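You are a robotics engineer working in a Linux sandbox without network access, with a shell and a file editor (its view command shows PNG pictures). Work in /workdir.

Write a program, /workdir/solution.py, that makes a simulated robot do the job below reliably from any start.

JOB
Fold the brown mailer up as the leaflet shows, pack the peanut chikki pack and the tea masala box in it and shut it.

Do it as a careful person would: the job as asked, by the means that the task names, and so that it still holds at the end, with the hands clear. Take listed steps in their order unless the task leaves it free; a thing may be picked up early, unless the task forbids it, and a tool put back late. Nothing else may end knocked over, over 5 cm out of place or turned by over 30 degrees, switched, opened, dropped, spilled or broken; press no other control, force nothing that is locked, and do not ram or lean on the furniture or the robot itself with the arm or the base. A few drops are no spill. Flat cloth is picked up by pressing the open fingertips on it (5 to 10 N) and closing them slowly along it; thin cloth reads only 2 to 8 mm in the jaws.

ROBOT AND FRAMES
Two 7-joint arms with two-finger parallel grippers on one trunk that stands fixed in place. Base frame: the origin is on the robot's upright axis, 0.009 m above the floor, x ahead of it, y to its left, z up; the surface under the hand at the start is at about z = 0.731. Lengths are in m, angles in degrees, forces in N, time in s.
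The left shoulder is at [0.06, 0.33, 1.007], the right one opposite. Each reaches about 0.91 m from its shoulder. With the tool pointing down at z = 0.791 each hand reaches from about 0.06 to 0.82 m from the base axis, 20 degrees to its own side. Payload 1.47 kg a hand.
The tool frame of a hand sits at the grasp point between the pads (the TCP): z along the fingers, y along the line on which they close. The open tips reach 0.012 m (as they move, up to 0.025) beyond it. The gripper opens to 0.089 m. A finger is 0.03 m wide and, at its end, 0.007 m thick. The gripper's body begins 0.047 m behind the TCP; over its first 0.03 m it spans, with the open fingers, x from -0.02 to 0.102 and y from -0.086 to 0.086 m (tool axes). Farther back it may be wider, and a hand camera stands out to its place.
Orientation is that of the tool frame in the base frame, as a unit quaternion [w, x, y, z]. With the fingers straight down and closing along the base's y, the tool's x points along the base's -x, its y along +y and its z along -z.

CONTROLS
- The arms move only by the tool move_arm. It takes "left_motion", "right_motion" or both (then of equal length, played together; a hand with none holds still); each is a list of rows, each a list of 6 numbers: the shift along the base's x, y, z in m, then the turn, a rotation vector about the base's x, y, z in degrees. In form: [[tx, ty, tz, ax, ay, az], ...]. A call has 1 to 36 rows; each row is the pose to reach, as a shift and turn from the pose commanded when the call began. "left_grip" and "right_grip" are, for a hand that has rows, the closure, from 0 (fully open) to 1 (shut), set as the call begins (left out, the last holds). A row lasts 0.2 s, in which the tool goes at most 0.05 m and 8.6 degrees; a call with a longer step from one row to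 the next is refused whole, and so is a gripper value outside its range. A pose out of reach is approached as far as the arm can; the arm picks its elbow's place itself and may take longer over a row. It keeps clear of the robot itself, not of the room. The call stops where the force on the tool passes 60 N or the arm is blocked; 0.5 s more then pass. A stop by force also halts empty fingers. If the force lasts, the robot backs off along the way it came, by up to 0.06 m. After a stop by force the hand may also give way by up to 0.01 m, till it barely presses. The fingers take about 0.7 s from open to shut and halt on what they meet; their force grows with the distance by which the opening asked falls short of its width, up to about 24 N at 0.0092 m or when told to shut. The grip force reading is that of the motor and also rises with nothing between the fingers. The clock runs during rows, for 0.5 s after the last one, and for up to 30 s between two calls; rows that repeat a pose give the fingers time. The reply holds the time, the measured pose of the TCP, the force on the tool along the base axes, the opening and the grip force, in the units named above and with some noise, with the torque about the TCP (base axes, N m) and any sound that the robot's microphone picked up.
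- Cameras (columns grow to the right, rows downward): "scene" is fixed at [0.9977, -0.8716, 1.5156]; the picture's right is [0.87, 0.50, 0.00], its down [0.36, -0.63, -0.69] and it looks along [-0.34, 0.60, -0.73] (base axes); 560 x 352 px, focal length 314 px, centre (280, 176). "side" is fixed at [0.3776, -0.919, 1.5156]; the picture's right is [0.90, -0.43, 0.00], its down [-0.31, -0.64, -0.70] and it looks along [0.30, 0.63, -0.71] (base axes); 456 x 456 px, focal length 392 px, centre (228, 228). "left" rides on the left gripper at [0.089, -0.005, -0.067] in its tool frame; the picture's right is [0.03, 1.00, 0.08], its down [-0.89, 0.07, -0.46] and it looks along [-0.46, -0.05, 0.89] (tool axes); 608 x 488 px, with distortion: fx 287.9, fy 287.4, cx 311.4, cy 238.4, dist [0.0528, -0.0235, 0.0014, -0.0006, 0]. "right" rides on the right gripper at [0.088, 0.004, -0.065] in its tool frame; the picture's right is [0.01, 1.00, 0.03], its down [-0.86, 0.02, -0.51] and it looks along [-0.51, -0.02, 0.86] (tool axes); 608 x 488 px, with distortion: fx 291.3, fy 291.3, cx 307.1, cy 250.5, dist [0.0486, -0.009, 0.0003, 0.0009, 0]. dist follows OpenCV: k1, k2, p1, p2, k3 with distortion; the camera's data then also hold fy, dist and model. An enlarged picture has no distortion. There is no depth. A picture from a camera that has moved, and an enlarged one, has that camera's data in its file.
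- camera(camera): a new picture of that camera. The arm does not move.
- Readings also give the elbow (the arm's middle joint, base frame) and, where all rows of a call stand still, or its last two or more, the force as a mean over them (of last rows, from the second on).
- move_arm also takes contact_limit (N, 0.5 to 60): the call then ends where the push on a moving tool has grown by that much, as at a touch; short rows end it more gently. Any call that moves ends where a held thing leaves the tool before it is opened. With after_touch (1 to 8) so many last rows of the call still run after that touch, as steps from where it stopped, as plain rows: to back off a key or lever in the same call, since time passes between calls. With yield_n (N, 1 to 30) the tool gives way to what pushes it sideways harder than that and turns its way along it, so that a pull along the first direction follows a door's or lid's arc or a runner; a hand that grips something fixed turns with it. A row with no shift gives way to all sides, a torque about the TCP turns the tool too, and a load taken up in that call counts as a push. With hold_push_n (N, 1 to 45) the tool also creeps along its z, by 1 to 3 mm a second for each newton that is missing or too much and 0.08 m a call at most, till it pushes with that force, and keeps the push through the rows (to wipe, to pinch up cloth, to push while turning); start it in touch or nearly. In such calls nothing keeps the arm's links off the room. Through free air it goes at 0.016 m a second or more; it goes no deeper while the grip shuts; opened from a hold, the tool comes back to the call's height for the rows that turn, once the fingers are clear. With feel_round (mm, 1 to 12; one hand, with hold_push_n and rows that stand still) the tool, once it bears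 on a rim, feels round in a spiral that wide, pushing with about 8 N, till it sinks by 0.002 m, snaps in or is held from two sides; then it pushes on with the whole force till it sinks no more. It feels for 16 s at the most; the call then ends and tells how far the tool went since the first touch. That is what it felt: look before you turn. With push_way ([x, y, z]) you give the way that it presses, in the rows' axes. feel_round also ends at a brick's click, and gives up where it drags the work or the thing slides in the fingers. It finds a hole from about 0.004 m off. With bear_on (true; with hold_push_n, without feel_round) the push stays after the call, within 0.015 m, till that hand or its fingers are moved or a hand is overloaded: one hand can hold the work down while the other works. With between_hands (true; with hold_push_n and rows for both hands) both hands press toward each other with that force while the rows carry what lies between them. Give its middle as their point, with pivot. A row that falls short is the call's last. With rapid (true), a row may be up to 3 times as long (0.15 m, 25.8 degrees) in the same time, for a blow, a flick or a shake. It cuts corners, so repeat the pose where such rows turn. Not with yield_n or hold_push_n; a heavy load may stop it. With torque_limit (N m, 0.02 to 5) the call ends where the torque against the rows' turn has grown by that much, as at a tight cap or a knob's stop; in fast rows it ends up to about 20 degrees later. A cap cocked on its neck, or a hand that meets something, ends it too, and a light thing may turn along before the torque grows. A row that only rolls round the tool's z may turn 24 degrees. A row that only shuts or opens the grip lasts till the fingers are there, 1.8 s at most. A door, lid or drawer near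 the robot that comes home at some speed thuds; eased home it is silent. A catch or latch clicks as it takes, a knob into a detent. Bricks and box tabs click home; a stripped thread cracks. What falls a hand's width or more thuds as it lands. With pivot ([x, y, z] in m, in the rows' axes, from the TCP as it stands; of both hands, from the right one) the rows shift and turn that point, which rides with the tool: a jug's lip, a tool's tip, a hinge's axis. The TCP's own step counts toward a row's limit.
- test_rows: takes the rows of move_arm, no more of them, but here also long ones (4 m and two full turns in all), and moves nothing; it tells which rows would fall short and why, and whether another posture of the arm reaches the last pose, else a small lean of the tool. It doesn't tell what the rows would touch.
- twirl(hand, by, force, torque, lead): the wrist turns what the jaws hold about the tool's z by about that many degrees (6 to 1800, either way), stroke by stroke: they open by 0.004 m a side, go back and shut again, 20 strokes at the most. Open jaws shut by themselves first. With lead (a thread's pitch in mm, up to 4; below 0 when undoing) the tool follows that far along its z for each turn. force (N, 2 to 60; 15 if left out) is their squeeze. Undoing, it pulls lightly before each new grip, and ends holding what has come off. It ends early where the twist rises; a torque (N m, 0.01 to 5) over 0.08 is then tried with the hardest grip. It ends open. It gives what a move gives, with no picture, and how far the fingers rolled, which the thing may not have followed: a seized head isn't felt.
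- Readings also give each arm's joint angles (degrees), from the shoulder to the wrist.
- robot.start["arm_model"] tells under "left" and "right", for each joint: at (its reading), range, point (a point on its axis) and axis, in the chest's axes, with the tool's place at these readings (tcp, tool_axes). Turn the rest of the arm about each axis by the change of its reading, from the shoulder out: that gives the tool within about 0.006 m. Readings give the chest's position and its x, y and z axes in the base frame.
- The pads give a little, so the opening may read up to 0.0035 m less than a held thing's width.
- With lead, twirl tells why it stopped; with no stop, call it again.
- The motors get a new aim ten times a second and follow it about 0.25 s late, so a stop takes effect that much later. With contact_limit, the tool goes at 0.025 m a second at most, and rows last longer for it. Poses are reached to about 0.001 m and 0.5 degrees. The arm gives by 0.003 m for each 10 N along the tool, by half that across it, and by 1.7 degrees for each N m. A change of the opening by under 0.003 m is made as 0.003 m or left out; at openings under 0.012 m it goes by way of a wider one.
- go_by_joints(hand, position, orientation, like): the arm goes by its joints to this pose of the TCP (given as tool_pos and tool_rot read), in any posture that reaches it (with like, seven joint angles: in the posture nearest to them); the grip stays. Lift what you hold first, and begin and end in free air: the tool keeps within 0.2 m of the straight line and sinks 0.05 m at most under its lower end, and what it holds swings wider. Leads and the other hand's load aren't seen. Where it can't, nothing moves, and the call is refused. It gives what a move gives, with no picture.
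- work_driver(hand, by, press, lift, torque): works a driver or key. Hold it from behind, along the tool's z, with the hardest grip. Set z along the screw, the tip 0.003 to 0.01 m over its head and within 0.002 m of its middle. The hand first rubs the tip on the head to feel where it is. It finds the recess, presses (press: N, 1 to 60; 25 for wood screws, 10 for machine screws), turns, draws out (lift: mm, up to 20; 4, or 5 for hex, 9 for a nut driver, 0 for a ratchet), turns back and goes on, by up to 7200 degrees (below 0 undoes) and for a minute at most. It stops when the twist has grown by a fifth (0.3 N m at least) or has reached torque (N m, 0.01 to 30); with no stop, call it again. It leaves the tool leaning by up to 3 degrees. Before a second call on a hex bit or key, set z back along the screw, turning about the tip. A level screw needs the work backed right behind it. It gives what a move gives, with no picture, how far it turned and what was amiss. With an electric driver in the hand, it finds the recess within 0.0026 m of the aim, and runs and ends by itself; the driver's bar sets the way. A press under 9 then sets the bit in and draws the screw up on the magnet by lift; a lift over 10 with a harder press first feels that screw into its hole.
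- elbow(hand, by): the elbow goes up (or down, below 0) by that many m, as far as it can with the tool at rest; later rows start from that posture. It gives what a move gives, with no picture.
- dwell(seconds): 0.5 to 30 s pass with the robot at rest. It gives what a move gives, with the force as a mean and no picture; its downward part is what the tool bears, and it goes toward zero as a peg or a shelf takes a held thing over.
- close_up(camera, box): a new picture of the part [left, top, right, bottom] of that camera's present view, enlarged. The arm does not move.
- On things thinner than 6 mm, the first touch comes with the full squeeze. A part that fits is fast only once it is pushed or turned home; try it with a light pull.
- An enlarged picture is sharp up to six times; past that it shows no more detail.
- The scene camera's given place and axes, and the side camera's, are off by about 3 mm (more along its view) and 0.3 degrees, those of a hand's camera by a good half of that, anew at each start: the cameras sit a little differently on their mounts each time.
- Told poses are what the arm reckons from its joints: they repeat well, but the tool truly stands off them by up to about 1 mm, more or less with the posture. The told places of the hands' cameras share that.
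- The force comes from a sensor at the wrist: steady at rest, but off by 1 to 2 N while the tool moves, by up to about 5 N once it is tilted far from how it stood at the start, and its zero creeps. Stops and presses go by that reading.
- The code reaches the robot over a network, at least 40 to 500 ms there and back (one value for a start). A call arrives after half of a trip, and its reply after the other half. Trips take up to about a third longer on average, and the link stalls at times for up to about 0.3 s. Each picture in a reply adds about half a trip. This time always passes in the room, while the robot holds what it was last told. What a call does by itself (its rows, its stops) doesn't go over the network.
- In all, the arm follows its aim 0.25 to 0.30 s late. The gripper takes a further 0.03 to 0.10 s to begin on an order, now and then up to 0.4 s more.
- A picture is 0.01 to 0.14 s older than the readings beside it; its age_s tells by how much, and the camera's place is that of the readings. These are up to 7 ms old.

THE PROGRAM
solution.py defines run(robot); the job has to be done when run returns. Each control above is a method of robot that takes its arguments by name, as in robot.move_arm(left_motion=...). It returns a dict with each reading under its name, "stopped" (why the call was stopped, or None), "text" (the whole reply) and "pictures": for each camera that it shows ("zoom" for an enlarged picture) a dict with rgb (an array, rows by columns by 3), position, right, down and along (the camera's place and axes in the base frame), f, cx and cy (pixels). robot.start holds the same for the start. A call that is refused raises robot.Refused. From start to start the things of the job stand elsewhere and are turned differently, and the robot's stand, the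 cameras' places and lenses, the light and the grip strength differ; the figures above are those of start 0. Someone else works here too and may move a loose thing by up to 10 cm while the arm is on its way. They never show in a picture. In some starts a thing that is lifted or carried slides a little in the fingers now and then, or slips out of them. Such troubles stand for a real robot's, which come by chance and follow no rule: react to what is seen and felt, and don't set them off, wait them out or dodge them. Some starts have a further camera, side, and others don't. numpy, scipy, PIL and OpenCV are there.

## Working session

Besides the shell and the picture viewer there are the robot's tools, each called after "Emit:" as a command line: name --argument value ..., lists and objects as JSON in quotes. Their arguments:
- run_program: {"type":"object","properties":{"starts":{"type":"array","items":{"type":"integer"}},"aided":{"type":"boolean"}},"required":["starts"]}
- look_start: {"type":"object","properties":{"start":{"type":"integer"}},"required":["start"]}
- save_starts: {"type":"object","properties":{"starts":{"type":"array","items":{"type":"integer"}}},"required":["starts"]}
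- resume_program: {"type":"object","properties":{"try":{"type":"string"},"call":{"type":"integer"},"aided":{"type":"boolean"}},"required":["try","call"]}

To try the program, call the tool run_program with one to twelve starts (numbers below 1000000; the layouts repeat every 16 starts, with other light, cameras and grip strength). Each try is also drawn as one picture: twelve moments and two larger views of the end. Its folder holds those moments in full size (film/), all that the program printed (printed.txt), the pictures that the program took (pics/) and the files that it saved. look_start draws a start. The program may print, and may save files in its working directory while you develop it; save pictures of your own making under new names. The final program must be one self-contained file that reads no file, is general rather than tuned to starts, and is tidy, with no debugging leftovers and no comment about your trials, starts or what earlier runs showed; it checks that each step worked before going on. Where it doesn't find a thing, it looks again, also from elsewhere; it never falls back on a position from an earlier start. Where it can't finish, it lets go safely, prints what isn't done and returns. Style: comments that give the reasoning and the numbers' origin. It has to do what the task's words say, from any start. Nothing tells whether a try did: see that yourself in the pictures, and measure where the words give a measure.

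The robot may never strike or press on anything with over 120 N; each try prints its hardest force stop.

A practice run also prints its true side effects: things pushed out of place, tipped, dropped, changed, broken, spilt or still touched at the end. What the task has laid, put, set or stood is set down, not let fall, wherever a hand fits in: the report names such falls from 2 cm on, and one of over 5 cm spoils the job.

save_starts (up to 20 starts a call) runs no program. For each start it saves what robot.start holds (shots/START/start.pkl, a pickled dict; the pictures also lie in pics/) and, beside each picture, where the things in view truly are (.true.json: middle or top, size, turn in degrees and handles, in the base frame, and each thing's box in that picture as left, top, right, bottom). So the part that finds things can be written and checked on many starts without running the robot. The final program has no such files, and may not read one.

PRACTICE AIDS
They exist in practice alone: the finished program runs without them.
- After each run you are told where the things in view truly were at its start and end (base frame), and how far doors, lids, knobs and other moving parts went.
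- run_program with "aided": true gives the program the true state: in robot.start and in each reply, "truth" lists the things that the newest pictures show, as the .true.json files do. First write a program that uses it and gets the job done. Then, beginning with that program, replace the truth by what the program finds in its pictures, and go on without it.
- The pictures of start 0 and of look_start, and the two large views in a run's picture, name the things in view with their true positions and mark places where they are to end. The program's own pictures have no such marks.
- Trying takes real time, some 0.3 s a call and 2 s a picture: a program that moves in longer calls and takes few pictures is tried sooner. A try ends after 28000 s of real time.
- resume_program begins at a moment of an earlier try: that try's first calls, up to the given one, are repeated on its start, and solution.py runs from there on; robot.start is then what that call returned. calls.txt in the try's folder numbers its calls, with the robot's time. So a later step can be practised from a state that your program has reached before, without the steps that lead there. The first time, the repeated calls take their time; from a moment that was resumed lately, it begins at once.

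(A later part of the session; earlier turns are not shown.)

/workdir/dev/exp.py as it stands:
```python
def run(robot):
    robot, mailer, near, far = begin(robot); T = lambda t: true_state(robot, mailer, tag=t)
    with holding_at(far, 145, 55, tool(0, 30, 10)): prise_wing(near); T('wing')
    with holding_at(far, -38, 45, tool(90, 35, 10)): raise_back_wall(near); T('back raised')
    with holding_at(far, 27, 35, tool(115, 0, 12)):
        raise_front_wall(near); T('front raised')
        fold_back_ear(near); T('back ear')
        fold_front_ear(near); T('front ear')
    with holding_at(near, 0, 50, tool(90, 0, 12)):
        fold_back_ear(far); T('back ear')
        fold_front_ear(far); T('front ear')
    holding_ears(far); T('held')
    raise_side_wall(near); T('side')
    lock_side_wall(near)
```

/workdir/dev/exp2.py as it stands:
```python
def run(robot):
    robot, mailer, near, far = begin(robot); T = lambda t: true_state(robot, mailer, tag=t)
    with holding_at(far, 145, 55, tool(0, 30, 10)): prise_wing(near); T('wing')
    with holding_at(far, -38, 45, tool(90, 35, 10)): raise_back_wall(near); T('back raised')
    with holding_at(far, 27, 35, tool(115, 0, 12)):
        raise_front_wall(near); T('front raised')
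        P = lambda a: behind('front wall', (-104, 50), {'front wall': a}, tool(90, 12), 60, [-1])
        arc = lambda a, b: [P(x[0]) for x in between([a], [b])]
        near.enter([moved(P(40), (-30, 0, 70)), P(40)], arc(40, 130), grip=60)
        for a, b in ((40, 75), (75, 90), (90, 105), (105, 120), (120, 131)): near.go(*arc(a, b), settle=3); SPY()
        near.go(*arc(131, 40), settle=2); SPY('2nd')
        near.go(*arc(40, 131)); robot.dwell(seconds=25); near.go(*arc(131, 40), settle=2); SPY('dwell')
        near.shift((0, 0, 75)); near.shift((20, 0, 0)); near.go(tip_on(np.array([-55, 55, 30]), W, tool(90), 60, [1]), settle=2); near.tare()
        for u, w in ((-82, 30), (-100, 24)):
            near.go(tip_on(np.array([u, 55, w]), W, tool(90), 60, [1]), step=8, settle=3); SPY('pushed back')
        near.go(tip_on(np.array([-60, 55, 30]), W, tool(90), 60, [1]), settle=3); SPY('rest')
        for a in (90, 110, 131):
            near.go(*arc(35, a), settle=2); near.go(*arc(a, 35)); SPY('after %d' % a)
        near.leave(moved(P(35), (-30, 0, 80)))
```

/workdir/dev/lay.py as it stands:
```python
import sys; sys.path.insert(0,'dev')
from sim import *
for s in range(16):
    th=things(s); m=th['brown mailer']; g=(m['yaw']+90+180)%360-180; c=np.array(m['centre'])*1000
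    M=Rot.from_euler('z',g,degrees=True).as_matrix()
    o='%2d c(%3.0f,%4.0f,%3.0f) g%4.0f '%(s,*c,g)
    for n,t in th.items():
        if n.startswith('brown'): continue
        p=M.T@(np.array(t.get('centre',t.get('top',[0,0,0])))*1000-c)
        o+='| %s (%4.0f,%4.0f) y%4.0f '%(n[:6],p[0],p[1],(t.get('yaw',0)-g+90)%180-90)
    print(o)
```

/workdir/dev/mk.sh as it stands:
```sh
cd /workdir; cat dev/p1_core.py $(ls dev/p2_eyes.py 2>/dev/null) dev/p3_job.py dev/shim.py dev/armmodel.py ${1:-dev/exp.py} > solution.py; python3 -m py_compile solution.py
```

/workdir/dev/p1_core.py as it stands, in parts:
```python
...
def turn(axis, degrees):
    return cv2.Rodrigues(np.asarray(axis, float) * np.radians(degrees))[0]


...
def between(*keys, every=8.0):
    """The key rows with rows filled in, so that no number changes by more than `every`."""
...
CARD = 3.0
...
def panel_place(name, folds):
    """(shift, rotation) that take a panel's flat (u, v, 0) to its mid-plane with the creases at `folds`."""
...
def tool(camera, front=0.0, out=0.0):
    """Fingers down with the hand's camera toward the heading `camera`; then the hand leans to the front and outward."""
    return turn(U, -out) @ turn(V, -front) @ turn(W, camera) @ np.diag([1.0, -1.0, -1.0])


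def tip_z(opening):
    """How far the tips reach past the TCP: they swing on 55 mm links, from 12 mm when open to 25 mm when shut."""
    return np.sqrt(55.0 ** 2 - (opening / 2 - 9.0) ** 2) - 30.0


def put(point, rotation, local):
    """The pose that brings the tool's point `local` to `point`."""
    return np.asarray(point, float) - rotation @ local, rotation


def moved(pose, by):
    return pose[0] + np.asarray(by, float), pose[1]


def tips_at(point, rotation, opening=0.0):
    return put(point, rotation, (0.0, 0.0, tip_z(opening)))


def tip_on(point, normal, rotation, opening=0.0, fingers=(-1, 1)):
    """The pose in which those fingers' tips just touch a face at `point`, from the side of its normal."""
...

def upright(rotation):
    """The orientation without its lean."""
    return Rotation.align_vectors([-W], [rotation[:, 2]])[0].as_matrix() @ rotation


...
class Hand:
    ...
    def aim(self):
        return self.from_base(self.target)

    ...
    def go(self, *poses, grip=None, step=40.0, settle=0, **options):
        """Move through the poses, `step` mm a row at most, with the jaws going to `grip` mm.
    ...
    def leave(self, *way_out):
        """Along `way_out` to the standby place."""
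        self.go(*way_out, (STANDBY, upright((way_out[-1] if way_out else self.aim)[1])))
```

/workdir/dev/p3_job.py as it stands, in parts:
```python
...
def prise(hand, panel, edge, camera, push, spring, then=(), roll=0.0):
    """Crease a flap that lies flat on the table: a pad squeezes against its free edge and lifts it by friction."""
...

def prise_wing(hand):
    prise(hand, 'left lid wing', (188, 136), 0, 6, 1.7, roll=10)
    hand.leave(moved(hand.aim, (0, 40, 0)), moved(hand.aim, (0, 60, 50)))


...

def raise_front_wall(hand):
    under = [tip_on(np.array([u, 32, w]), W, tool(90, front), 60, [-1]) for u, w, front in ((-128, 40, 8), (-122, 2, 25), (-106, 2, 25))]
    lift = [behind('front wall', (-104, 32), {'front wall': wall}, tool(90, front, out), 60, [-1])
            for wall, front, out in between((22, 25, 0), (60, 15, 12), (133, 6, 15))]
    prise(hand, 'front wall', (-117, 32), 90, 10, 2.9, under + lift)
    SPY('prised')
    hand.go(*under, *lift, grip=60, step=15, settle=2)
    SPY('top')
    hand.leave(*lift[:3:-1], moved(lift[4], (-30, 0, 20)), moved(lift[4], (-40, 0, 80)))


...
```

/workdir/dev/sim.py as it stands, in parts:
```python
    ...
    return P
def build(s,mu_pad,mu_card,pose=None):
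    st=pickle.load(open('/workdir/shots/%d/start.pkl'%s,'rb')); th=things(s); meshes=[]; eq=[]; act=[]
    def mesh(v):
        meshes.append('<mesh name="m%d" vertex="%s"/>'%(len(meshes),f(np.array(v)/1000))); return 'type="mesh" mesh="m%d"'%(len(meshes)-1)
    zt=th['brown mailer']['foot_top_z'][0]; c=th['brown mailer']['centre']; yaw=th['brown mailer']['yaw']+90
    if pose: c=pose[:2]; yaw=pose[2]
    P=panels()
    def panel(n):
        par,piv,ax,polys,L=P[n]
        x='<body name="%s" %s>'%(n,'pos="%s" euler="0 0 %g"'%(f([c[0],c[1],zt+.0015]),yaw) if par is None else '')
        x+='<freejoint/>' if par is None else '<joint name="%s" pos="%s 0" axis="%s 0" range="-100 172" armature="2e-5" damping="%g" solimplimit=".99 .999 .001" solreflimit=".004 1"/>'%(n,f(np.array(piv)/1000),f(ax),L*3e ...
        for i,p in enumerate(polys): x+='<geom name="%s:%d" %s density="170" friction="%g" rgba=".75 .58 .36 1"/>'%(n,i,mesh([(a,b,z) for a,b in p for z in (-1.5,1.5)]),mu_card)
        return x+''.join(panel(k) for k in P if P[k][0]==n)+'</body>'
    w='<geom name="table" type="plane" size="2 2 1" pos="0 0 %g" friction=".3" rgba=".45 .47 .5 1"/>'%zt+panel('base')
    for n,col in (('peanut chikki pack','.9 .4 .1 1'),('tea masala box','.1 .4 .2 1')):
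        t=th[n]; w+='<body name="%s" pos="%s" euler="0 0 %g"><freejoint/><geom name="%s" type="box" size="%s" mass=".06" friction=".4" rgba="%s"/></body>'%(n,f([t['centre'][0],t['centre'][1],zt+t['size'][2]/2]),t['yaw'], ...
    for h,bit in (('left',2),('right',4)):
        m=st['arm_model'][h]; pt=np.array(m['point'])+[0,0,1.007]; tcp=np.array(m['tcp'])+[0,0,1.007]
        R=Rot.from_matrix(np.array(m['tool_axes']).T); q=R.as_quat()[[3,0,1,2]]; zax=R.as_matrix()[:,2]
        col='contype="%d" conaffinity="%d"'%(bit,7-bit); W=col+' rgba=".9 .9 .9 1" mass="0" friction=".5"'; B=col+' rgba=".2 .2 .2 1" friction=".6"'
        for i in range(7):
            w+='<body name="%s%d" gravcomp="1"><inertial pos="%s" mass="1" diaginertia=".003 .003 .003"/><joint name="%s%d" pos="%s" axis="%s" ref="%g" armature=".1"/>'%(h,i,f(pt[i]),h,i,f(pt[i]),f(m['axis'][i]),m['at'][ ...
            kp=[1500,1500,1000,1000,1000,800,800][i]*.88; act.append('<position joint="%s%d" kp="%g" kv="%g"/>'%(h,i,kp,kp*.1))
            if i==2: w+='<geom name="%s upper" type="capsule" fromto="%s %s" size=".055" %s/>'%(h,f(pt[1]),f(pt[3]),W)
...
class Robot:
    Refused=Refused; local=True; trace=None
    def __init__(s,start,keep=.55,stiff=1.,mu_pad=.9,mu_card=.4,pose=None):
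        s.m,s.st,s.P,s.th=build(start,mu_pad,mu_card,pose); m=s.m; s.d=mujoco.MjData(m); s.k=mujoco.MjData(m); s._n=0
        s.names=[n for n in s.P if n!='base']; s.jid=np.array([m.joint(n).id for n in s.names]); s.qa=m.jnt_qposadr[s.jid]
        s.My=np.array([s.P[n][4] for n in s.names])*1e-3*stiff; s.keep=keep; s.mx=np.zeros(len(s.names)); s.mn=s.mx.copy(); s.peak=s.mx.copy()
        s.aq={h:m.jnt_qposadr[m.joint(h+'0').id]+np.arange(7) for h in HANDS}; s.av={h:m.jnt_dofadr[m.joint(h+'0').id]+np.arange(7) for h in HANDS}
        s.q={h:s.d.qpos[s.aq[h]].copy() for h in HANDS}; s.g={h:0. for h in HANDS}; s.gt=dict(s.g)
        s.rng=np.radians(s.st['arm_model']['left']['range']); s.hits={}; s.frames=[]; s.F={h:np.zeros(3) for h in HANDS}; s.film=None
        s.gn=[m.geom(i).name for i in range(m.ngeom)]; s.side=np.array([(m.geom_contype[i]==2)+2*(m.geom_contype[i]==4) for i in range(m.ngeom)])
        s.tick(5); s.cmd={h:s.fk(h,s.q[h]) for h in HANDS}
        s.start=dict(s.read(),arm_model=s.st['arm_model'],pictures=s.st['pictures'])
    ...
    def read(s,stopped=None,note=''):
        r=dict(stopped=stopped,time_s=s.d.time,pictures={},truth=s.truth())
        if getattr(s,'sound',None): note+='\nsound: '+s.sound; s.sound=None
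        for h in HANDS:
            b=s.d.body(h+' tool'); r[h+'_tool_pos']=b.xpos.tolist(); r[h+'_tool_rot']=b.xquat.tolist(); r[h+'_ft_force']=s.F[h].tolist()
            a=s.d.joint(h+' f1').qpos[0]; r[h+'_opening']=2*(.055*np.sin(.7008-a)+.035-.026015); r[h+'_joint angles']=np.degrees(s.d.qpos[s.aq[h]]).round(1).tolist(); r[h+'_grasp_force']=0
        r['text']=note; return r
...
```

```bash
cd /workdir; python3 - <<'E'
import re
s=open('dev/p3_job.py').read()
a=s.index('def prise_wing'); b=s.index('def raise_front_wall')
s=s[:a]+'''def by_the_wing(wall, lid):
    return pinching('left lid wing', (176, 106), {'back wall': wall, 'lid': lid, 'left lid wing': 45}, tool(0, 0, 90), 0)


def take_wing(hand):
    pinch = by_the_wing(0, 0)
    under = [tip_on(np.array([176, v, 2.0]), W, pinch[1], 60, [-1]) for v in (140, 116)]
    prise(hand, 'left lid wing', (188, 136), 0, 6, 1.7, [*under, by_the_wing(60, -5), by_the_wing(125, -45)], roll=10)
    hand.go(moved(hand.aim, (0, 35, 0)), moved(under[0], (0, 10, 15)), *under, grip=60, step=15)
    hand.go(pinch, grip=0, step=5, settle=3)


def raise_back_wall(hand):
    hand.go(*[by_the_wing(*key) for key in between((0, 0), (50, 0), (127, -45))], settle=2)
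    SPY('top')
    hand.go(*[by_the_wing(*key) for key in between((127, -45), (66, -20))], settle=2)
    hand.go(hand.aim, grip=50)
    hand.leave(moved(hand.aim, -50 * hand.aim[1][:, 2]))


'''+s[b:]
open('dev/p3_job.py','w').write(s)
s=open('dev/p1_core.py').read()
s=s.replace('''def upright(''','''def pinching(panel, spot, folds, flat, swivel):
    """The pose with the shut tips on a panel at `spot`. On the flat blank the tool would stand at `flat`, turned by `swivel`."""
    shift, axes = panel_place(panel, folds)
    return tips_at(shift + axes @ (*spot, 0.0), axes @ turn(W, swivel) @ flat)


def upright(''')
open('dev/p1_core.py','w').write(s)
for f in ('exp','exp2'):
    s=open('dev/%s.py'%f).read().replace('prise_wing','take_wing'); open('dev/%s.py'%f,'w').write(s)
E
sh dev/mk.sh dev/exp2.py; time python3 dev/loc.py 2 until=60; python3 dev/lay.py
```

```text
  TRUTH  #1  | [557. 119. 750.] -4.0
#2 swing_for begin<run l [-130.  260.  230.] F [0. 0. 0.] o89
#3 swing_for begin<run r [-130.  260.  230.] F [0. 0. 0.] o89
#13  prise l [184.2 102.8  22.3] F [-0.   1.5  2.5] o75  L.finger-table:4
#16  prise<take_wing l [184.1  76.6  67.1] F [0.1 5.1 4. ] o76  L.finger-table:2 L.pad-llw:6 L.finger-llw:6
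#17  take_wing<run l [176.  107.4  42.2] F [0. 0. 0.] o60  L.finger-llw:10 L.pad-llw:5
#18  take_wing<run l [176.  115.5  35.8] F [ 0.6 -0.  -1. ] o3  L.pad-llw:6
  TRUTH wing #19 llw=45 | [557.3 119.2 750. ] -4.1
#21  leave<holding r [-129.9  260.   230. ] F [0. 0. 0.] o-0  R.pad-lid:0
#29  raise_back_wall<run l [ -8.7 116.8 120.2] F [ 2.  -0.1  9.2] o7  L.pad-llw:17
  TRUTH top #30 bw=109 llw=43 l=-14 | [555.4 120.5 750. ] -2.5
#31  raise_back_wall<run l [ 95.3 118.1 124.3] F [-0.8  2.3 -2.6] o5  L.pad-llw:15
#32  raise_back_wall<run l [ 95.6 116.  125.7] F [ 0.   0.2 -0.1] o50  L.pad-llw:3
  TRUTH back raised #34 bw=51 llw=26 l=-5 | [555.9 120.2 750. ] -2.8
#36  leave<holding r [-129.9  260.   230. ] F [0. 0. 0.] o-0  R.finger-base:2
#48  prise l [-84.   32.   20.5] F [-1.8  0.   3. ] o76  L.finger-table:3
#52  prise<raise_front_wall l [-53.5  33.   71. ] F [-7.7  0.6  5.4] o77  L.finger-table:1 L.pad-fw:9 L.finger-fw:9
  TRUTH prised #53 bw=51 fw=54 llw=26 l=-5 | [556.4 120.5 750. ] -3.5
#54  raise_front_wall<run l [ 4.1 36.7 64.4] F [-5.7 -1.7  0.8] o61  L.finger-fw:22 L.pad-fw:7
  TRUTH top #55 bw=51 fw=129 llw=26 l=-5 | [556.5 120.5 750. ] -3.6
#56  leave<raise_front_wall l [-130.   259.9  230. ] F [0. 0. 0.] o60  L.pad-fw:5
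  TRUTH front raised #57 bw=51 fw=66 llw=26 l=-5 | [556.5 120.6 750. ] -3.6
#60  run<<module> l [-43.7  50.   75.5] F [-0.3  0.  -0.3] o60  L.pad-fw:0
  TRUTH  #61 bw=51 fw=75 llw=26 l=-5 | [556.5 120.6 750. ] -3.6
t 107.45999999993096
 0 c(580, -34,732) g   3 | peanut (  94, 287) y -77 | tea ma (  88,-253) y  53 
 1 c(594, -35,743) g -21 | peanut ( -76, 334) y -83 | tea ma (  97,-267) y  57 
 2 c(557, 119,751) g  -4 | peanut (  95,-254) y  89 | tea ma ( 123, 276) y -68 
 3 c(597,  19,747) g  17 | peanut ( 213, 244) y  38 | tea ma ( -57,-332) y  78 | tamari ( -71,-549) y  -2 | steel  ( 229, 461) y -72 
 4 c(603, -73,733) g -20 | peanut ( -50, 395) y -75 | tea ma ( 149,-220) y  79 
 5 c(614, -14,751) g -25 | peanut ( 148,-184) y -81 | tea ma (-158, 191) y -67 
 6 c(588,  18,733) g   3 | peanut ( 105, 213) y -46 | tea ma ( -38,-306) y -79 
 7 c(594, -65,747) g -34 | peanut (-134, 274) y -73 | tea ma ( 177,-251) y -49 
 8 c(594, -42,737) g  13 | peanut ( 213, 317) y  61 | tea ma ( -95,-235) y  34 | cleane ( 196, 493) y  68 | steel  (  35,-510) y  75 
 9 c(563, -44,748) g  -7 | peanut ( 169,-267) y  61 | tea ma ( -12, 334) y -82 
10 c(595,  19,742) g   0 | peanut (  81, 342) y -72 | tea ma ( 128,-315) y -81 
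11 c(581,  -9,739) g -16 | peanut ( 220,-194) y  71 | tea ma ( -47, 312) y -83 | tamari ( 306,-453) y -55 
12 c(593, -21,738) g  10 | peanut ( -72,-296) y  61 | tea ma ( 117, 290) y -90 
13 c(589, -74,739) g  17 | peanut ( 186, 301) y  47 | tea ma (   9,-312) y -83 | rice t ( 221, 523) y  86 
14 c(576,   8,743) g   1 | peanut ( -27, 281) y -71 | tea ma (  38,-292) y  88 
15 c(595,  48,750) g -42 | peanut (-209, 241) y -41 | tea ma ( 199,-191) y -46 | rice t (-236, 451) y  63 
real	0m8.890s
user	0m8.778s
sys	0m0.133s
```

View /workdir/dev/all_scene.png

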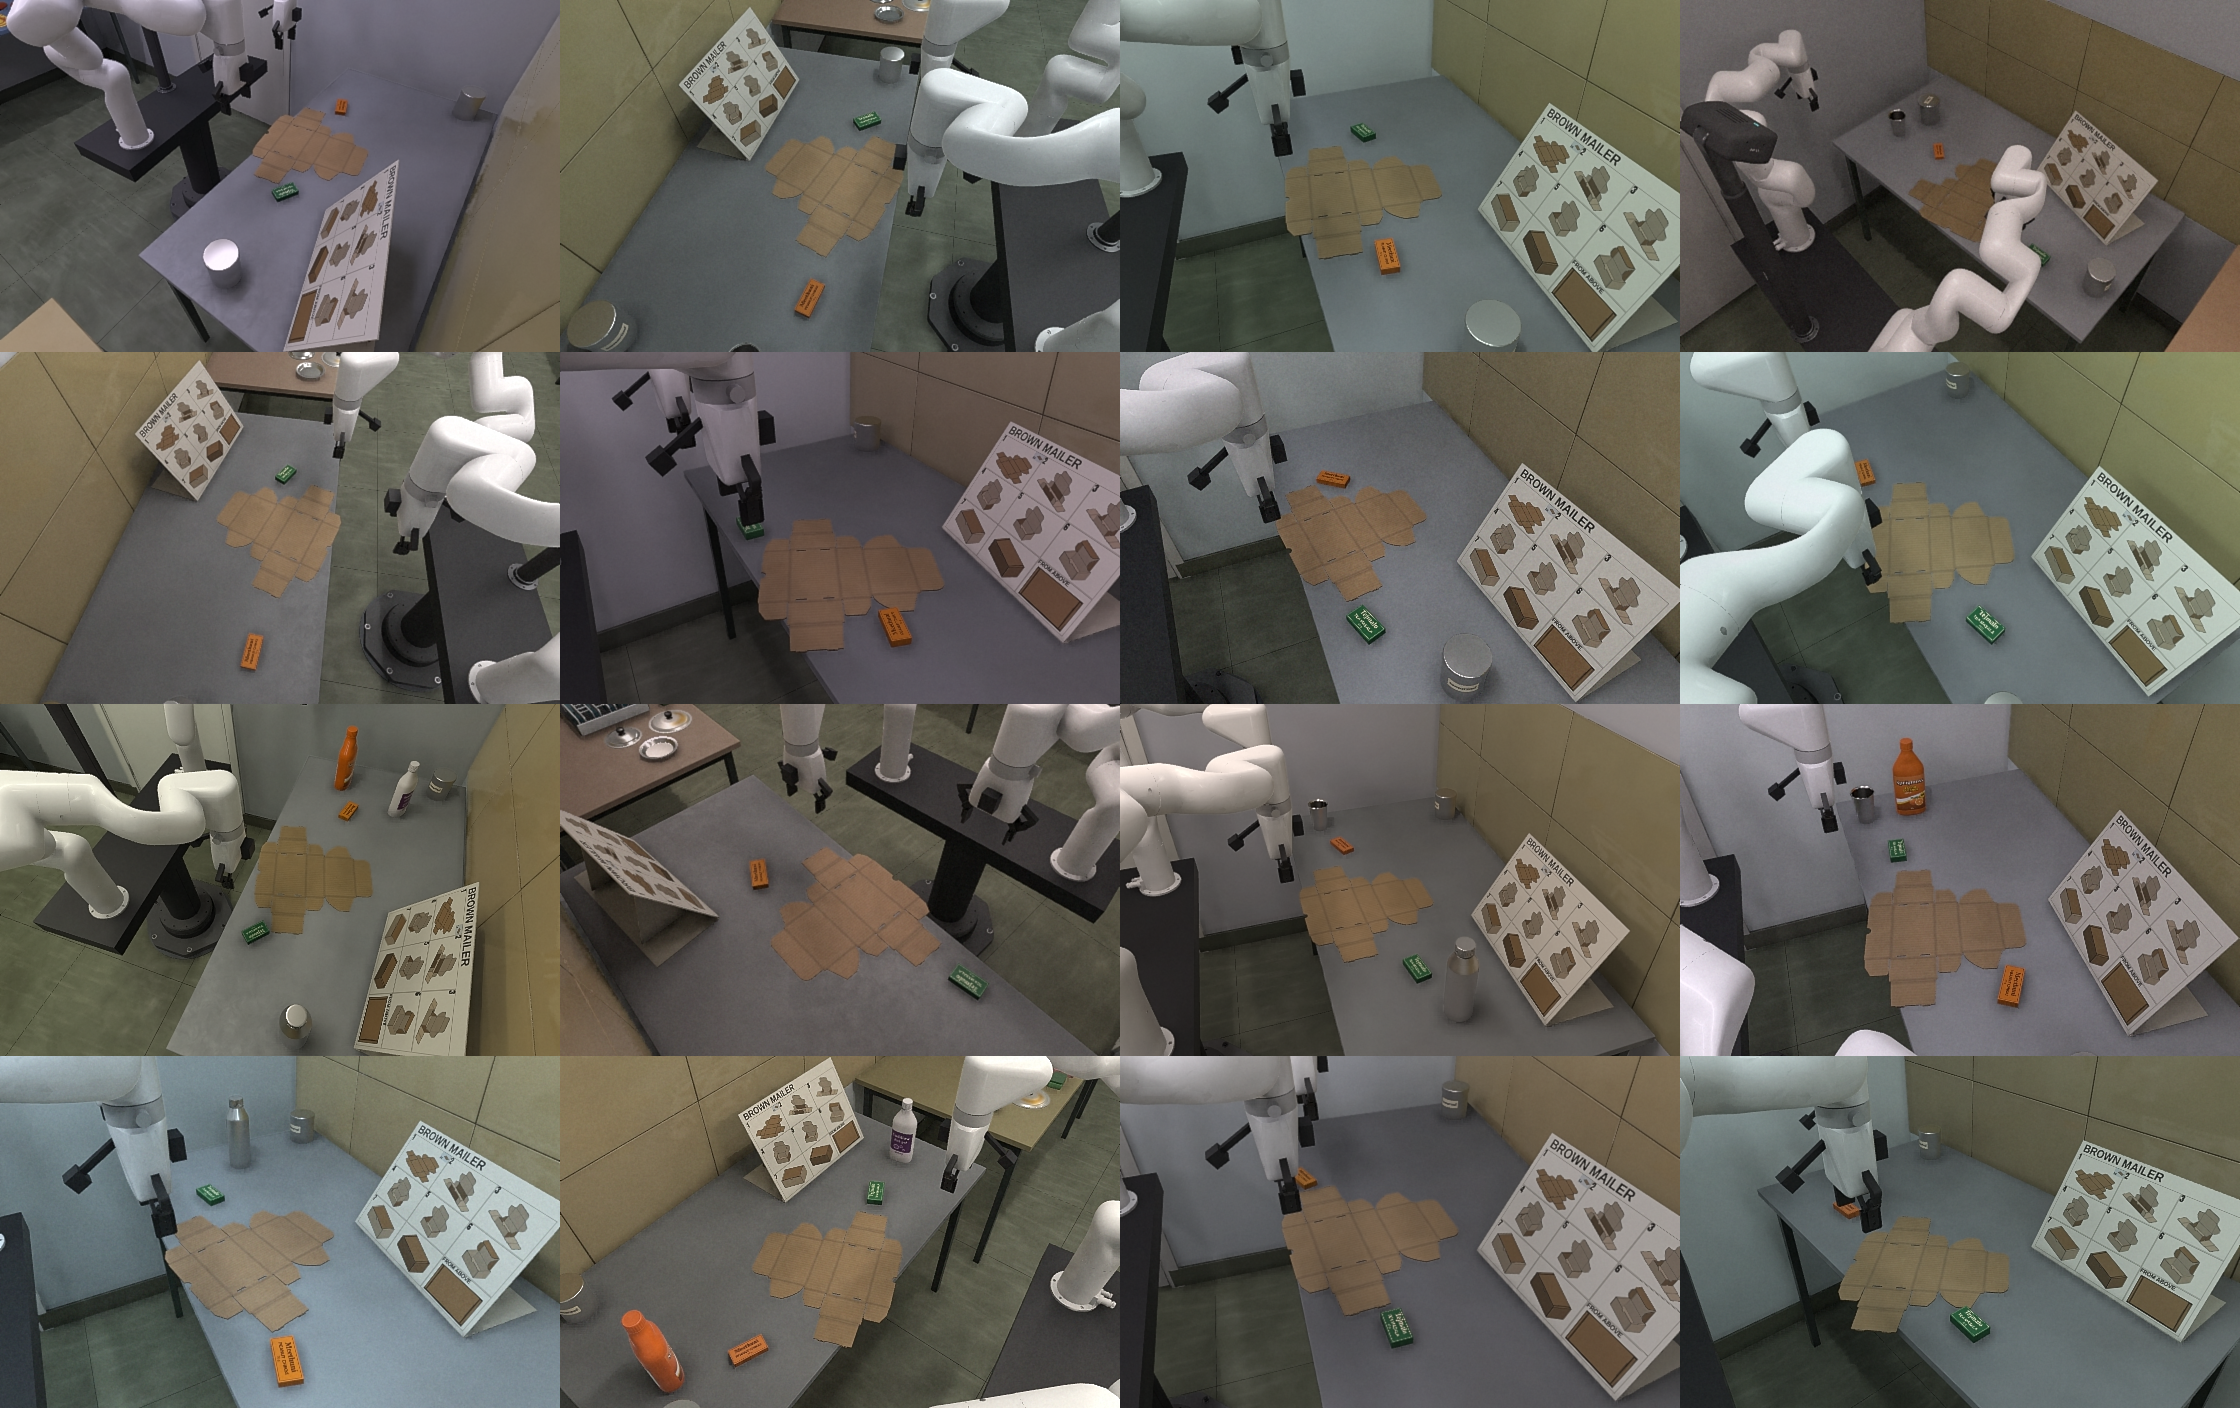

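```bash
cd /workdir; python3 - <<'E'
s=open('dev/p3_job.py').read()
a=s.index('def by_the_wing'); b=s.index('def raise_front_wall')
s=s[:a]+'''def by_the_wing(*keys):
    return [pinching('left lid wing', (176, 106), {'back wall': wall, 'left lid wing': wing}, tool(0, 0, 90), 0)
            for wall, wing in between(*keys)]


BACK_WALL_ARC = (0, 45), (40, 35), (95, 5), (128, 0)


def take_wing(hand):
    arc = by_the_wing(*BACK_WALL_ARC)
    under = [tip_on(np.array([176, v, 2.0]), W, arc[0][1], 60, [-1]) for v in (140, 116)]
    prise(hand, 'left lid wing', (188, 136), 0, 6, 1.7, under + arc, roll=10)
    hand.go(moved(hand.aim, (0, 35, 0)), moved(under[0], (0, 10, 15)), *under, grip=60, step=15)
    hand.go(arc[0], grip=0, step=5, settle=3)


def raise_back_wall(hand):
    hand.go(*by_the_wing(*BACK_WALL_ARC), settle=2)
    SPY('top')
    hand.go(*by_the_wing(BACK_WALL_ARC[-1], (95, 5), (66, 18)), settle=2)
    hand.go(hand.aim, grip=50)
    hand.leave(moved(hand.aim, (0, 32, 10)), (np.array([40, 190, 190]), tool(0, 30, 40)))


'''+s[b:]
open('dev/p3_job.py','w').write(s)
E
sh dev/mk.sh dev/exp2.py; python3 dev/loc.py 2 until=35 since=27; for s in 0 1 3 4 5 7 13 15; do echo "== $s"; python3 dev/loc.py $s until=35 q=1 | tail -n +3; done
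```

```text
  TRUTH  #1  | [557. 119. 750.] -4.0
  TRUTH wing #19 llw=45 | [557.3 119.2 750. ] -4.1
#29  raise_back_wall<run l [-20.4 130.   98.4] F [ 2.  -0.9  1.1] o3  L.pad-llw:6
  TRUTH top #30 bw=126 l=2 | [557.3 119.3 750. ] -3.7
#31  raise_back_wall<run l [ 89.7 128.3 118.8] F [-0.1  0.5 -0.4] o3  L.pad-llw:6
#32  raise_back_wall<run l [ 89.7 127.8 119.1] F [0. 0. 0.] o50  L.pad-llw:0
  TRUTH back raised #34 bw=61 llw=16 | [557.3 119.3 750. ] -3.7
t 65.5200000000287
== 0
  TRUTH top #30 bw=126 l=2 | [580.3 -33.6 731. ] 3.2
  TRUTH back raised #34 bw=61 llw=16 | [580.3 -33.6 731. ] 3.2
t 67.36000000002441
== 1
  TRUTH top #30 bw=126 l=2 | [593.8 -35.9 741. ] -21.0
  TRUTH back raised #34 bw=61 rlw=17 | [593.8 -35.9 741. ] -21.0
t 67.56000000002395
== 3
  TRUTH top #30 bw=126 l=2 | [597.2  19.5 745. ] 17.2
  TRUTH back raised #34 bw=61 llw=16 | [597.2  19.5 745. ] 17.2
t 64.98000000002996
== 4
  TRUTH top #29 bw=126 l=2 | [603.  -73.9 731. ] -20.1
  TRUTH back raised #33 bw=61 rlw=16 | [603.1 -73.9 731. ] -20.1
t 69.70000000001896
== 5
#30  raise_back_wall<run r [ 51.2 130.5 124.8] F [1.8 1.1 0.7] o3 [' stopped force'] R.pad-rlw:7 R.fore-table:103
  TRUTH top #31 bw=86 l=2 rlw=9 | [614.4 -15.4 750. ] -25.1
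#32  raise_back_wall<run r [ 43.2 130.6 128.3] F [1.2 0.8 0.2] o3 [' stopped force'] R.fore-table:63 R.pad-rlw:6
#33  raise_back_wall<run r [ 42.9 130.3 128.3] F [1.1 0.2 0.1] o50  R.fore-table:1 R.pad-rlw:4
  TRUTH back raised #35 bw=32 rlw=21 | [616.7 -17.8 750. ] -26.2
t 64.86000000003024
== 7
#30  raise_back_wall<run r [ 28.1 131.5 125.4] F [0.8 0.5 1.5] o3 [' stopped force'] R.pad-rlw:6 R.fore-table:62
  TRUTH top #31 bw=96 fw=3 l=4 rlw=4 | [594.3 -66.9 745. ] -34.6
#32  raise_back_wall<run r [ 23.4 131.8 127.4] F [0.8 0.6 0.9] o3 [' stopped force'] R.fore-table:60 R.pad-rlw:7
#33  raise_back_wall<run r [ 23.2 131.5 127.3] F [1.2 0.8 0.8] o50  R.fore-table:2 R.pad-rlw:2
  TRUTH back raised #35 bw=37 rlw=18 | [595.3 -69.  745. ] -36.1
t 65.30000000002921
== 13
#30  raise_back_wall<run l [ 54.1 130.6 123.5] F [ 1.7  0.3 -0. ] o3 [' stopped force'] L.pad-llw:5 L.fore-table:79
  TRUTH top #31 bw=84 llw=9 l=3 | [589.6 -72.8 737. ] 17.6
#32  raise_back_wall<run l [ 44.2 130.5 128.3] F [0.9 0.5 0.3] o3 [' stopped force'] L.fore-table:60 L.pad-llw:5
#33  raise_back_wall<run l [ 44.1 130.3 128.3] F [0.9 0.1 0. ] o50  L.fore-table:2 L.pad-llw:3
  TRUTH back raised #35 bw=32 llw=21 | [593.3 -71.  737. ] 17.9
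t 61.60000000002932
== 15
#17  take_wing<run r [175.1 106.1  49.9] F [-1.5  5.   2. ] o59  R.finger-tmb:35 R.knuckle-tmb:7
  TRUTH wing #19  | [595.1  48.  749. ] -42.0
#29  raise_back_wall<run r [ 13.  130.  116.4] F [  1.3   3.2 -11.1] o0 [' stopped force'] R.fore-table:64
  TRUTH top #30  | [595.7  47.7 749. ] -42.0
#31  raise_back_wall<run r [ 11.7 129.9 117.3] F [  1.4   3.3 -11.3] o0 [' stopped force'] R.fore-table:65
  TRUTH back raised #34  | [598.2  46.2 749. ] -42.2
t 65.04000000002982
```

```bash
cd /workdir; python3 - <<'E'
s=open('dev/p3_job.py').read()
a=s.index('def by_the_wing'); b=s.index('def raise_front_wall')
s=s[:a]+'''def by_the_wing(start, end):
    return [pinching('left lid wing', (176, 106), {'back wall': wall, 'left lid wing': 45}, tool(0, 0, 90), 0)
            for wall, in between([start], [end])]


def by_the_flap(start, end, v=77):
    poses = []
    for wall, in between([start], [end]):
        shift, axes = panel_place('lid flap', {'back wall': wall})
        poses.append(put(shift + axes @ (232, v, -CARD / 2), tool(10 - 0.65 * wall, 10, 52), (-15.5, -40, tip_z(80) - 24)))
    return poses


def take_wing(hand):
    arc = by_the_wing(0, 55)
    under = [tip_on(np.array([176, v, 2.0]), W, arc[0][1], 60, [-1]) for v in (140, 116)]
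    prise(hand, 'left lid wing', (188, 136), 0, 6, 1.7, under + arc + by_the_flap(12, 132), roll=10)
    hand.go(moved(hand.aim, (0, 35, 0)), moved(under[0], (0, 10, 15)), *under, grip=60, step=15)
    hand.go(arc[0], grip=0, step=5, settle=3)


def raise_back_wall(hand):
    hand.go(*by_the_wing(0, 55), *by_the_wing(55, 22), settle=2)
    hand.go(hand.aim, moved(hand.aim, (0, 45, 0)), *by_the_flap(12, 12, 150), by_the_flap(12, 12)[0], grip=80)
    SPY('under')
    hand.go(*by_the_flap(12, 132), settle=2)
    SPY('top')
    hand.leave(*by_the_flap(132, 60), *by_the_flap(60, 60, 160))


'''+s[b:]
open('dev/p3_job.py','w').write(s)
E
cat > dev/all.sh <<'E'
# all.sh "starts" options... : local sim on several layouts, two at a time
cd /workdir; S=$1; shift
echo $S | tr ' ' '\n' | OMP_NUM_THREADS=1 OPENBLAS_NUM_THREADS=1 xargs -P2 -I{} sh -c "python3 dev/loc.py {} $* > /tmp/out{}.txt 2>&1"
for s in $S; do echo "== $s"; grep -E "${PAT:-.}" /tmp/out$s.txt; done
E
sed -i 's/def __init__(s,start,keep=.55,stiff=1.,mu_pad=.9,mu_card=.4,pose=None):/def __init__(s,start,keep=.55,stiff=1.,mu_pad=.9,mu_card=.4,pose=None,away=0):/; s/s.m,s.st,s.P,s.th=build(start,mu_pad,mu_card,pose)/s.m,s.st,s.P,s.th=build(start,mu_pad,mu_card,pose,away)/; s/def build(s,mu_pad,mu_card,pose=None):/def build(s,mu_pad,mu_card,pose=None,away=0):/' dev/sim.py
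python3 - <<'E'
s=open('/workdir/dev/sim.py').read()
s=s.replace("        t=th[n]; w+='<body name","        t=th[n]\n        if away: t['centre']=[.58,np.sign(t['centre'][1]-c[1])*.4+c[1]]\n        w+='<body name")
open('/workdir/dev/sim.py','w').write(s)
E
sh dev/mk.sh dev/exp2.py; python3 dev/loc.py 2 until=36 since=27;  PAT='^#|top|raised' sh dev/all.sh "0 1 3 4 5 7 13 15" until=36 q=1 away=1
```

```text
  TRUTH  #1  | [557. 119. 750.] -4.0
  TRUTH wing #19 llw=45 | [557.3 119.2 750. ] -4.1
#29  raise_back_wall<run l [153.8 115.9  79.2] F [0.2 1.4 0.1] o3  L.pad-llw:6
#30  raise_back_wall<run l [246.7  48.4  64.7] F [0. 0. 0.] o80 ['left hand out of reach row 5 by 5 q [-14.  83.  38.  28.  16.  71. -11.]'] L.pad-llw:1
  TRUTH under #31 bw=21 llw=26 | [557.6 119.1 750. ] -3.9
#32  raise_back_wall<run l [-95.1  50.5 146.1] F [ 3.8 -0.8  0.4] o80  L.pad-lf:1 L.pad-lid:3 R.body-lf:1
  TRUTH top #33 bw=129 llw=26 l=8 lf=-3 | [557.5 119.1 750. ] -3.9
#34  leave<raise_back_wall l [-129.9  260.   230. ] F [0. 0. 0.] o80  L.pad-lid:3 R.body-lf:1 L.pad-lf:1
  TRUTH back raised #35 bw=62 llw=26 | [557.5 119.1 750. ] -3.9
t 66.44000000002656
== 0
#9 swing_for enter<prise l [-130.  260.  230.] F [0. 0. 0.] o89 ['poor reach -5 [ 10. -14.   6. 133.   2.  61.  18.]']
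#30  raise_back_wall<run l [241.5  50.9  64. ] F [0. 0. 0.] o80 ['left hand out of reach row 7 by 5 q [ 7. 92. 43. 16.  9. 55.  5.]'] L.pad-llw:2
#32  raise_back_wall<run l [-94.9  50.3 146.1] F [ 3.2 -1.   0.5] o80 ['left hand out of reach row 0 by 6 q [ 2. 88. 48. 27.  3. 50.  5.]'] L.pad-lf:3 L.pad-lid:3 R.body-lf:1
  TRUTH top #33 bw=128 llw=27 l=8 lf=-2 | [580.4 -33.6 731. ] 3.2
#34  leave<raise_back_wall l [-131.9  259.9  229.3] F [0. 0. 0.] o80  L.pad-lid:3 R.body-lf:2 L.pad-lf:1
  TRUTH back raised #35 bw=62 llw=27 | [580.4 -33.6 731. ] 3.2
== 1
#32  raise_back_wall<run r [-95.3  50.4 145.8] F [ 2.3 -0.1  0.3] o80  R.pad-lf:3 R.pad-lid:2 L.body-lf:0
  TRUTH top #33 bw=128 l=8 rlw=27 | [593.8 -35.9 741. ] -21.0
#34  leave<raise_back_wall r [-129.9  259.9  230. ] F [0. 0. 0.] o80  R.pad-lid:2 L.body-lf:0 R.pad-lf:1
  TRUTH back raised #35 bw=62 rlw=27 | [593.8 -35.9 741. ] -21.0
== 3
#31  raise_back_wall<run l [-94.8  50.5 145.9] F [ 3.4 -0.4  0.3] o80  L.pad-lf:2 L.pad-lid:3 R.body-lf:1
  TRUTH top #32 bw=128 llw=27 l=8 lf=-2 | [597.4  19.5 745. ] 17.1
#33  leave<raise_back_wall l [-129.9  259.9  230. ] F [0. 0. 0.] o80  L.pad-lid:3 R.body-lf:1 L.pad-lf:1
  TRUTH back raised #34 bw=62 llw=27 | [597.5  19.5 745. ] 17.1
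== 4
#31  raise_back_wall<run r [-94.8  50.4 145.9] F [ 3.4 -0.4  0.3] o80  R.pad-lf:2 R.pad-lid:3 L.body-lf:1
  TRUTH top #32 bw=128 l=8 lf=-2 rlw=27 | [603.  -73.9 731. ] -20.0
#33  leave<raise_back_wall r [-129.9  259.9  230. ] F [0. 0. 0.] o80  R.pad-lid:3 L.body-lf:1 R.pad-lf:1
  TRUTH back raised #34 bw=62 rlw=27 | [603.1 -73.9 731. ] -20.0
== 5
#33  raise_back_wall<run r [-95.1  50.4 145.9] F [ 2.5 -0.3  0.5] o80  R.pad-lf:3 R.pad-lid:2 L.body-lf:1
  TRUTH top #34 bw=128 l=8 lf=-2 rlw=27 | [613.7 -14.9 750. ] -25.0
#35  leave<raise_back_wall r [-129.9  259.9  230. ] F [0. 0. 0.] o80  R.pad-lid:2 L.body-lf:1 R.pad-lf:1
  TRUTH back raised #36 bw=62 rlw=27 | [613.7 -14.9 750. ] -25.0
== 7
#33  raise_back_wall<run r [-95.1  50.1 146.1] F [ 2.5 -0.4  0.8] o80  R.pad-lf:1 R.pad-lid:2 L.body-lf:1
  TRUTH top #34 bw=128 l=8 lf=-2 rlw=27 | [593.7 -65.8 745. ] -33.9
#35  leave<raise_back_wall r [-129.9  259.9  230. ] F [0. 0. 0.] o80  R.pad-lid:2 L.body-lf:1 R.pad-lf:1
  TRUTH back raised #36 bw=62 rlw=27 | [593.7 -65.8 745. ] -33.9
== 13
#33  raise_back_wall<run l [-95.2  50.2 146. ] F [ 2.3 -0.6  0.5] o80  L.pad-lf:2 L.pad-lid:2 R.body-lf:1
  TRUTH top #34 bw=128 llw=27 l=8 | [589.1 -73.5 737. ] 17.1
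#35  leave<raise_back_wall l [-129.9  259.9  230. ] F [0. 0. 0.] o80  L.pad-lid:2 R.body-lf:1 L.pad-lf:1
  TRUTH back raised #36 bw=62 llw=27 | [589.1 -73.5 737. ] 17.2
== 15
#33  raise_back_wall<run r [-94.6  50.1 146.4] F [ 2.7 -0.1  1.2] o80  R.pad-lf:1 R.pad-lid:3 L.body-lf:1
  TRUTH top #34 bw=128 l=8 lf=-3 rlw=27 | [594.4  47.2 749. ] -41.9
#35  leave<raise_back_wall r [-130.   259.9  230. ] F [0. 0. 0.] o80  R.pad-lid:3 L.body-lf:1 R.pad-lf:1
  TRUTH back raised #36 bw=62 rlw=27 | [594.4  47.2 749. ] -41.9
```

```bash
cd /workdir; sed -i 's/tool(10 - 0.65 \* wall, 10, 52)/tool(15 - 0.7 * wall, 28 - 0.14 * wall, 52)/' dev/p3_job.py; sed -i 's/holding_at(far, -38, 45, tool(90, 35, 10))/holding_at(far, -38, 55, tool(90, 35, 18))/' dev/exp.py dev/exp2.py
sh dev/mk.sh dev/exp2.py;  PAT='^#|top|raised' sh dev/all.sh "0 2 6 10" until=36 q=1 away=1
```

```text
== 0
#32  raise_back_wall<run l [-95.9  51.3 145.3] F [ 2.9 -0.5  0.3] o80  L.pad-lf:2 L.pad-lid:2 R.body-lf:1
  TRUTH top #33 bw=128 llw=27 l=8 lf=-2 | [580.5 -33.8 731. ] 3.1
#34  leave<raise_back_wall l [-129.9  259.9  230. ] F [0. 0. 0.] o80  L.pad-lid:2 R.body-lf:1 L.pad-lf:1
  TRUTH back raised #35 bw=62 llw=27 | [580.5 -33.8 731. ] 3.1
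== 2
#32  raise_back_wall<run l [-96.1  51.1 145.7] F [ 3.4 -0.6  1.3] o80  L.pad-lf:2 L.pad-lid:3 R.body-lf:2
  TRUTH top #33 bw=129 llw=26 l=8 lf=-4 | [557.3 119.3 750. ] -3.8
#34  leave<raise_back_wall l [-129.9  260.   230. ] F [0. 0. 0.] o80  L.pad-lid:3 R.body-lf:2 L.pad-lf:1
  TRUTH back raised #35 bw=62 llw=26 | [557.3 119.3 750. ] -3.8
== 6
#32  raise_back_wall<run l [-96.1  51.2 145.3] F [ 2.8 -0.6  0.3] o80  L.pad-lf:1 L.pad-lid:3 R.body-lf:1
  TRUTH top #33 bw=128 llw=27 l=8 lf=-2 | [588.5  18.2 732. ] 3.1
#34  leave<raise_back_wall l [-129.9  259.9  230. ] F [0. 0. 0.] o80  L.pad-lid:2 R.body-lf:1 L.pad-lf:1
  TRUTH back raised #35 bw=62 llw=27 | [588.5  18.2 732. ] 3.1
== 10
#32  raise_back_wall<run l [-95.9  51.2 145.5] F [ 3.4 -0.6  0.4] o80  L.pad-lf:1 L.pad-lid:3 R.body-lf:1
  TRUTH top #33 bw=128 llw=27 l=8 lf=-3 | [595.6  19.2 741. ] 0.1
#34  leave<raise_back_wall l [-129.9  260.   230. ] F [0. 0. 0.] o80  L.pad-lid:3 R.body-lf:1 L.pad-lf:1
  TRUTH back raised #35 bw=62 llw=27 | [595.6  19.2 741. ] 0.1
```

Emit:
run_program --starts '[2]' --aided true

```text
start 2: the program ran to its end; ended at 229 s after 101 calls; force stops 0; side effects: none; picture: runs/016_start2/film.png
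truly, at the start (base frame, m): brown mailer middle [0.557, 0.119, 0.751], turned -94.0 degrees; peanut chikki pack middle [0.634, -0.141, 0.759], turned -95.0 degrees; brown mailer inside top [0.561, 0.119, 0.753], turned -94.0 degrees; tea masala box middle [0.699, 0.386, 0.76], turned -72.0 degrees; brown mailer right front ear middle [0.464, 0.012, 0.751], turned to -0.0 degrees (shut 90.0, open 0.0); brown mailer right inner wall middle [0.542, -0.074, 0.751], turned to 0.0 degrees (shut 90.0, open 0.0); brown mailer right wall top middle [0.545, -0.04, 0.751], turned to 0.0 degrees (shut 90.0, open 0.0); brown mailer right outer wall middle [0.547, -0.005, 0.751], turned to -0.0 degrees (shut 90.0, open 0.0); brown mailer front wall middle [0.472, 0.126, 0.751], turned to -0.0 degrees (shut 90.0, open 0.0); brown mailer right back ear middle [0.632, 0.0, 0.751], turned to 0.0 degrees (shut 90.0, open 0.0); brown mailer left front ear middle [0.481, 0.239, 0.751], turned to -0.0 degrees (shut 90.0, open 0.0); brown mailer left inner wall middle [0.571, 0.313, 0.751], turned to 0.0 degrees (shut 90.0, open 0.0); brown mailer left wall top middle [0.568, 0.279, 0.751], turned to 0.0 degrees (shut 90.0, open 0.0); brown mailer left outer wall middle [0.566, 0.244, 0.751], turned to -0.0 degrees (shut 90.0, open 0.0); brown mailer back wall middle [0.642, 0.113, 0.751], turned to -0.0 degrees (shut 90.0, open 0.0); brown mailer right lid wing middle [0.718, 0.002, 0.751], turned to 0.0 degrees (shut 90.0, open 0.0)
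truly, at the end (base frame, m): brown mailer middle [0.557, 0.118, 0.751], turned -95.0 degrees; peanut chikki pack middle [0.634, -0.141, 0.759], turned -95.0 degrees; brown mailer inside top [0.561, 0.118, 0.753], turned -95.0 degrees; tea masala box middle [0.699, 0.386, 0.76], turned -72.0 degrees; brown mailer right front ear middle [0.482, 0.011, 0.779], turned to 0.2 degrees (shut 90.0, open 0.0); brown mailer left front ear middle [0.502, 0.237, 0.779], turned to 0.0 degrees (shut 90.0, open 0.0); brown mailer left inner wall middle [0.575, 0.311, 0.752], turned to -0.0 degrees (shut 90.0, open 0.0); brown mailer right inner wall middle [0.54, -0.075, 0.752], turned to -0.0 degrees (shut 90.0, open 0.0); brown mailer left wall top middle [0.572, 0.277, 0.751], turned to -0.0 degrees (shut 90.0, open 0.0); brown mailer right wall top middle [0.543, -0.041, 0.751], turned to -0.0 degrees (shut 90.0, open 0.0); brown mailer right outer wall middle [0.546, -0.007, 0.751], turned to 0.1 degrees (shut 90.0, open 0.0); brown mailer left outer wall middle [0.569, 0.242, 0.751], turned to 0.1 degrees (shut 90.0, open 0.0); brown mailer left lid wing middle [0.666, 0.211, 0.858], turned to 26.0 degrees (shut 90.0, open 0.0); brown mailer right lid wing middle [0.656, 0.003, 0.853], turned to 0.3 degrees (shut 90.0, open 0.0); brown mailer right back ear middle [0.615, -0.002, 0.778], turned to 0.3 degrees (shut 90.0, open 0.0); brown mailer left back ear middle [0.636, 0.225, 0.778], turned to 0.1 degrees (shut 90.0, open 0.0)
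truly, parts that move: brown mailer right front ear turns from 90 (shut) to 0 (open) degrees: -0 at the start, -0 to 0.2 on the way, 0.2 at the end; brown mailer right inner wall turns from 90 (shut) to 0 (open) degrees: 0 at the start, 0 to 0 on the way, -0 at the end; brown mailer right wall top turns from 90 (shut) to 0 (open) degrees: 0 at the start, 0 to 0 on the way, -0 at the end; brown mailer right outer wall turns from 90 (shut) to 0 (open) degrees: -0 at the start, -0 to 0.7 on the way, 0.1 at the end; brown mailer front wall turns from 90 (shut) to 0 (open) degrees: -0 at the start, -0 to 130.3 on the way, 67.2 at the end; brown mailer right back ear turns from 90 (shut) to 0 (open) degrees: 0 at the start, 0 to 0.4 on the way, 0.3 at the end; brown mailer left front ear turns from 90 (shut) to 0 (open) degrees: -0 at the start, -0 to -0 on the way, 0 at the end; brown mailer left inner wall turns from 90 (shut) to 0 (open) degrees: 0 at the start, 0 to 0 on the way, -0 at the end
```

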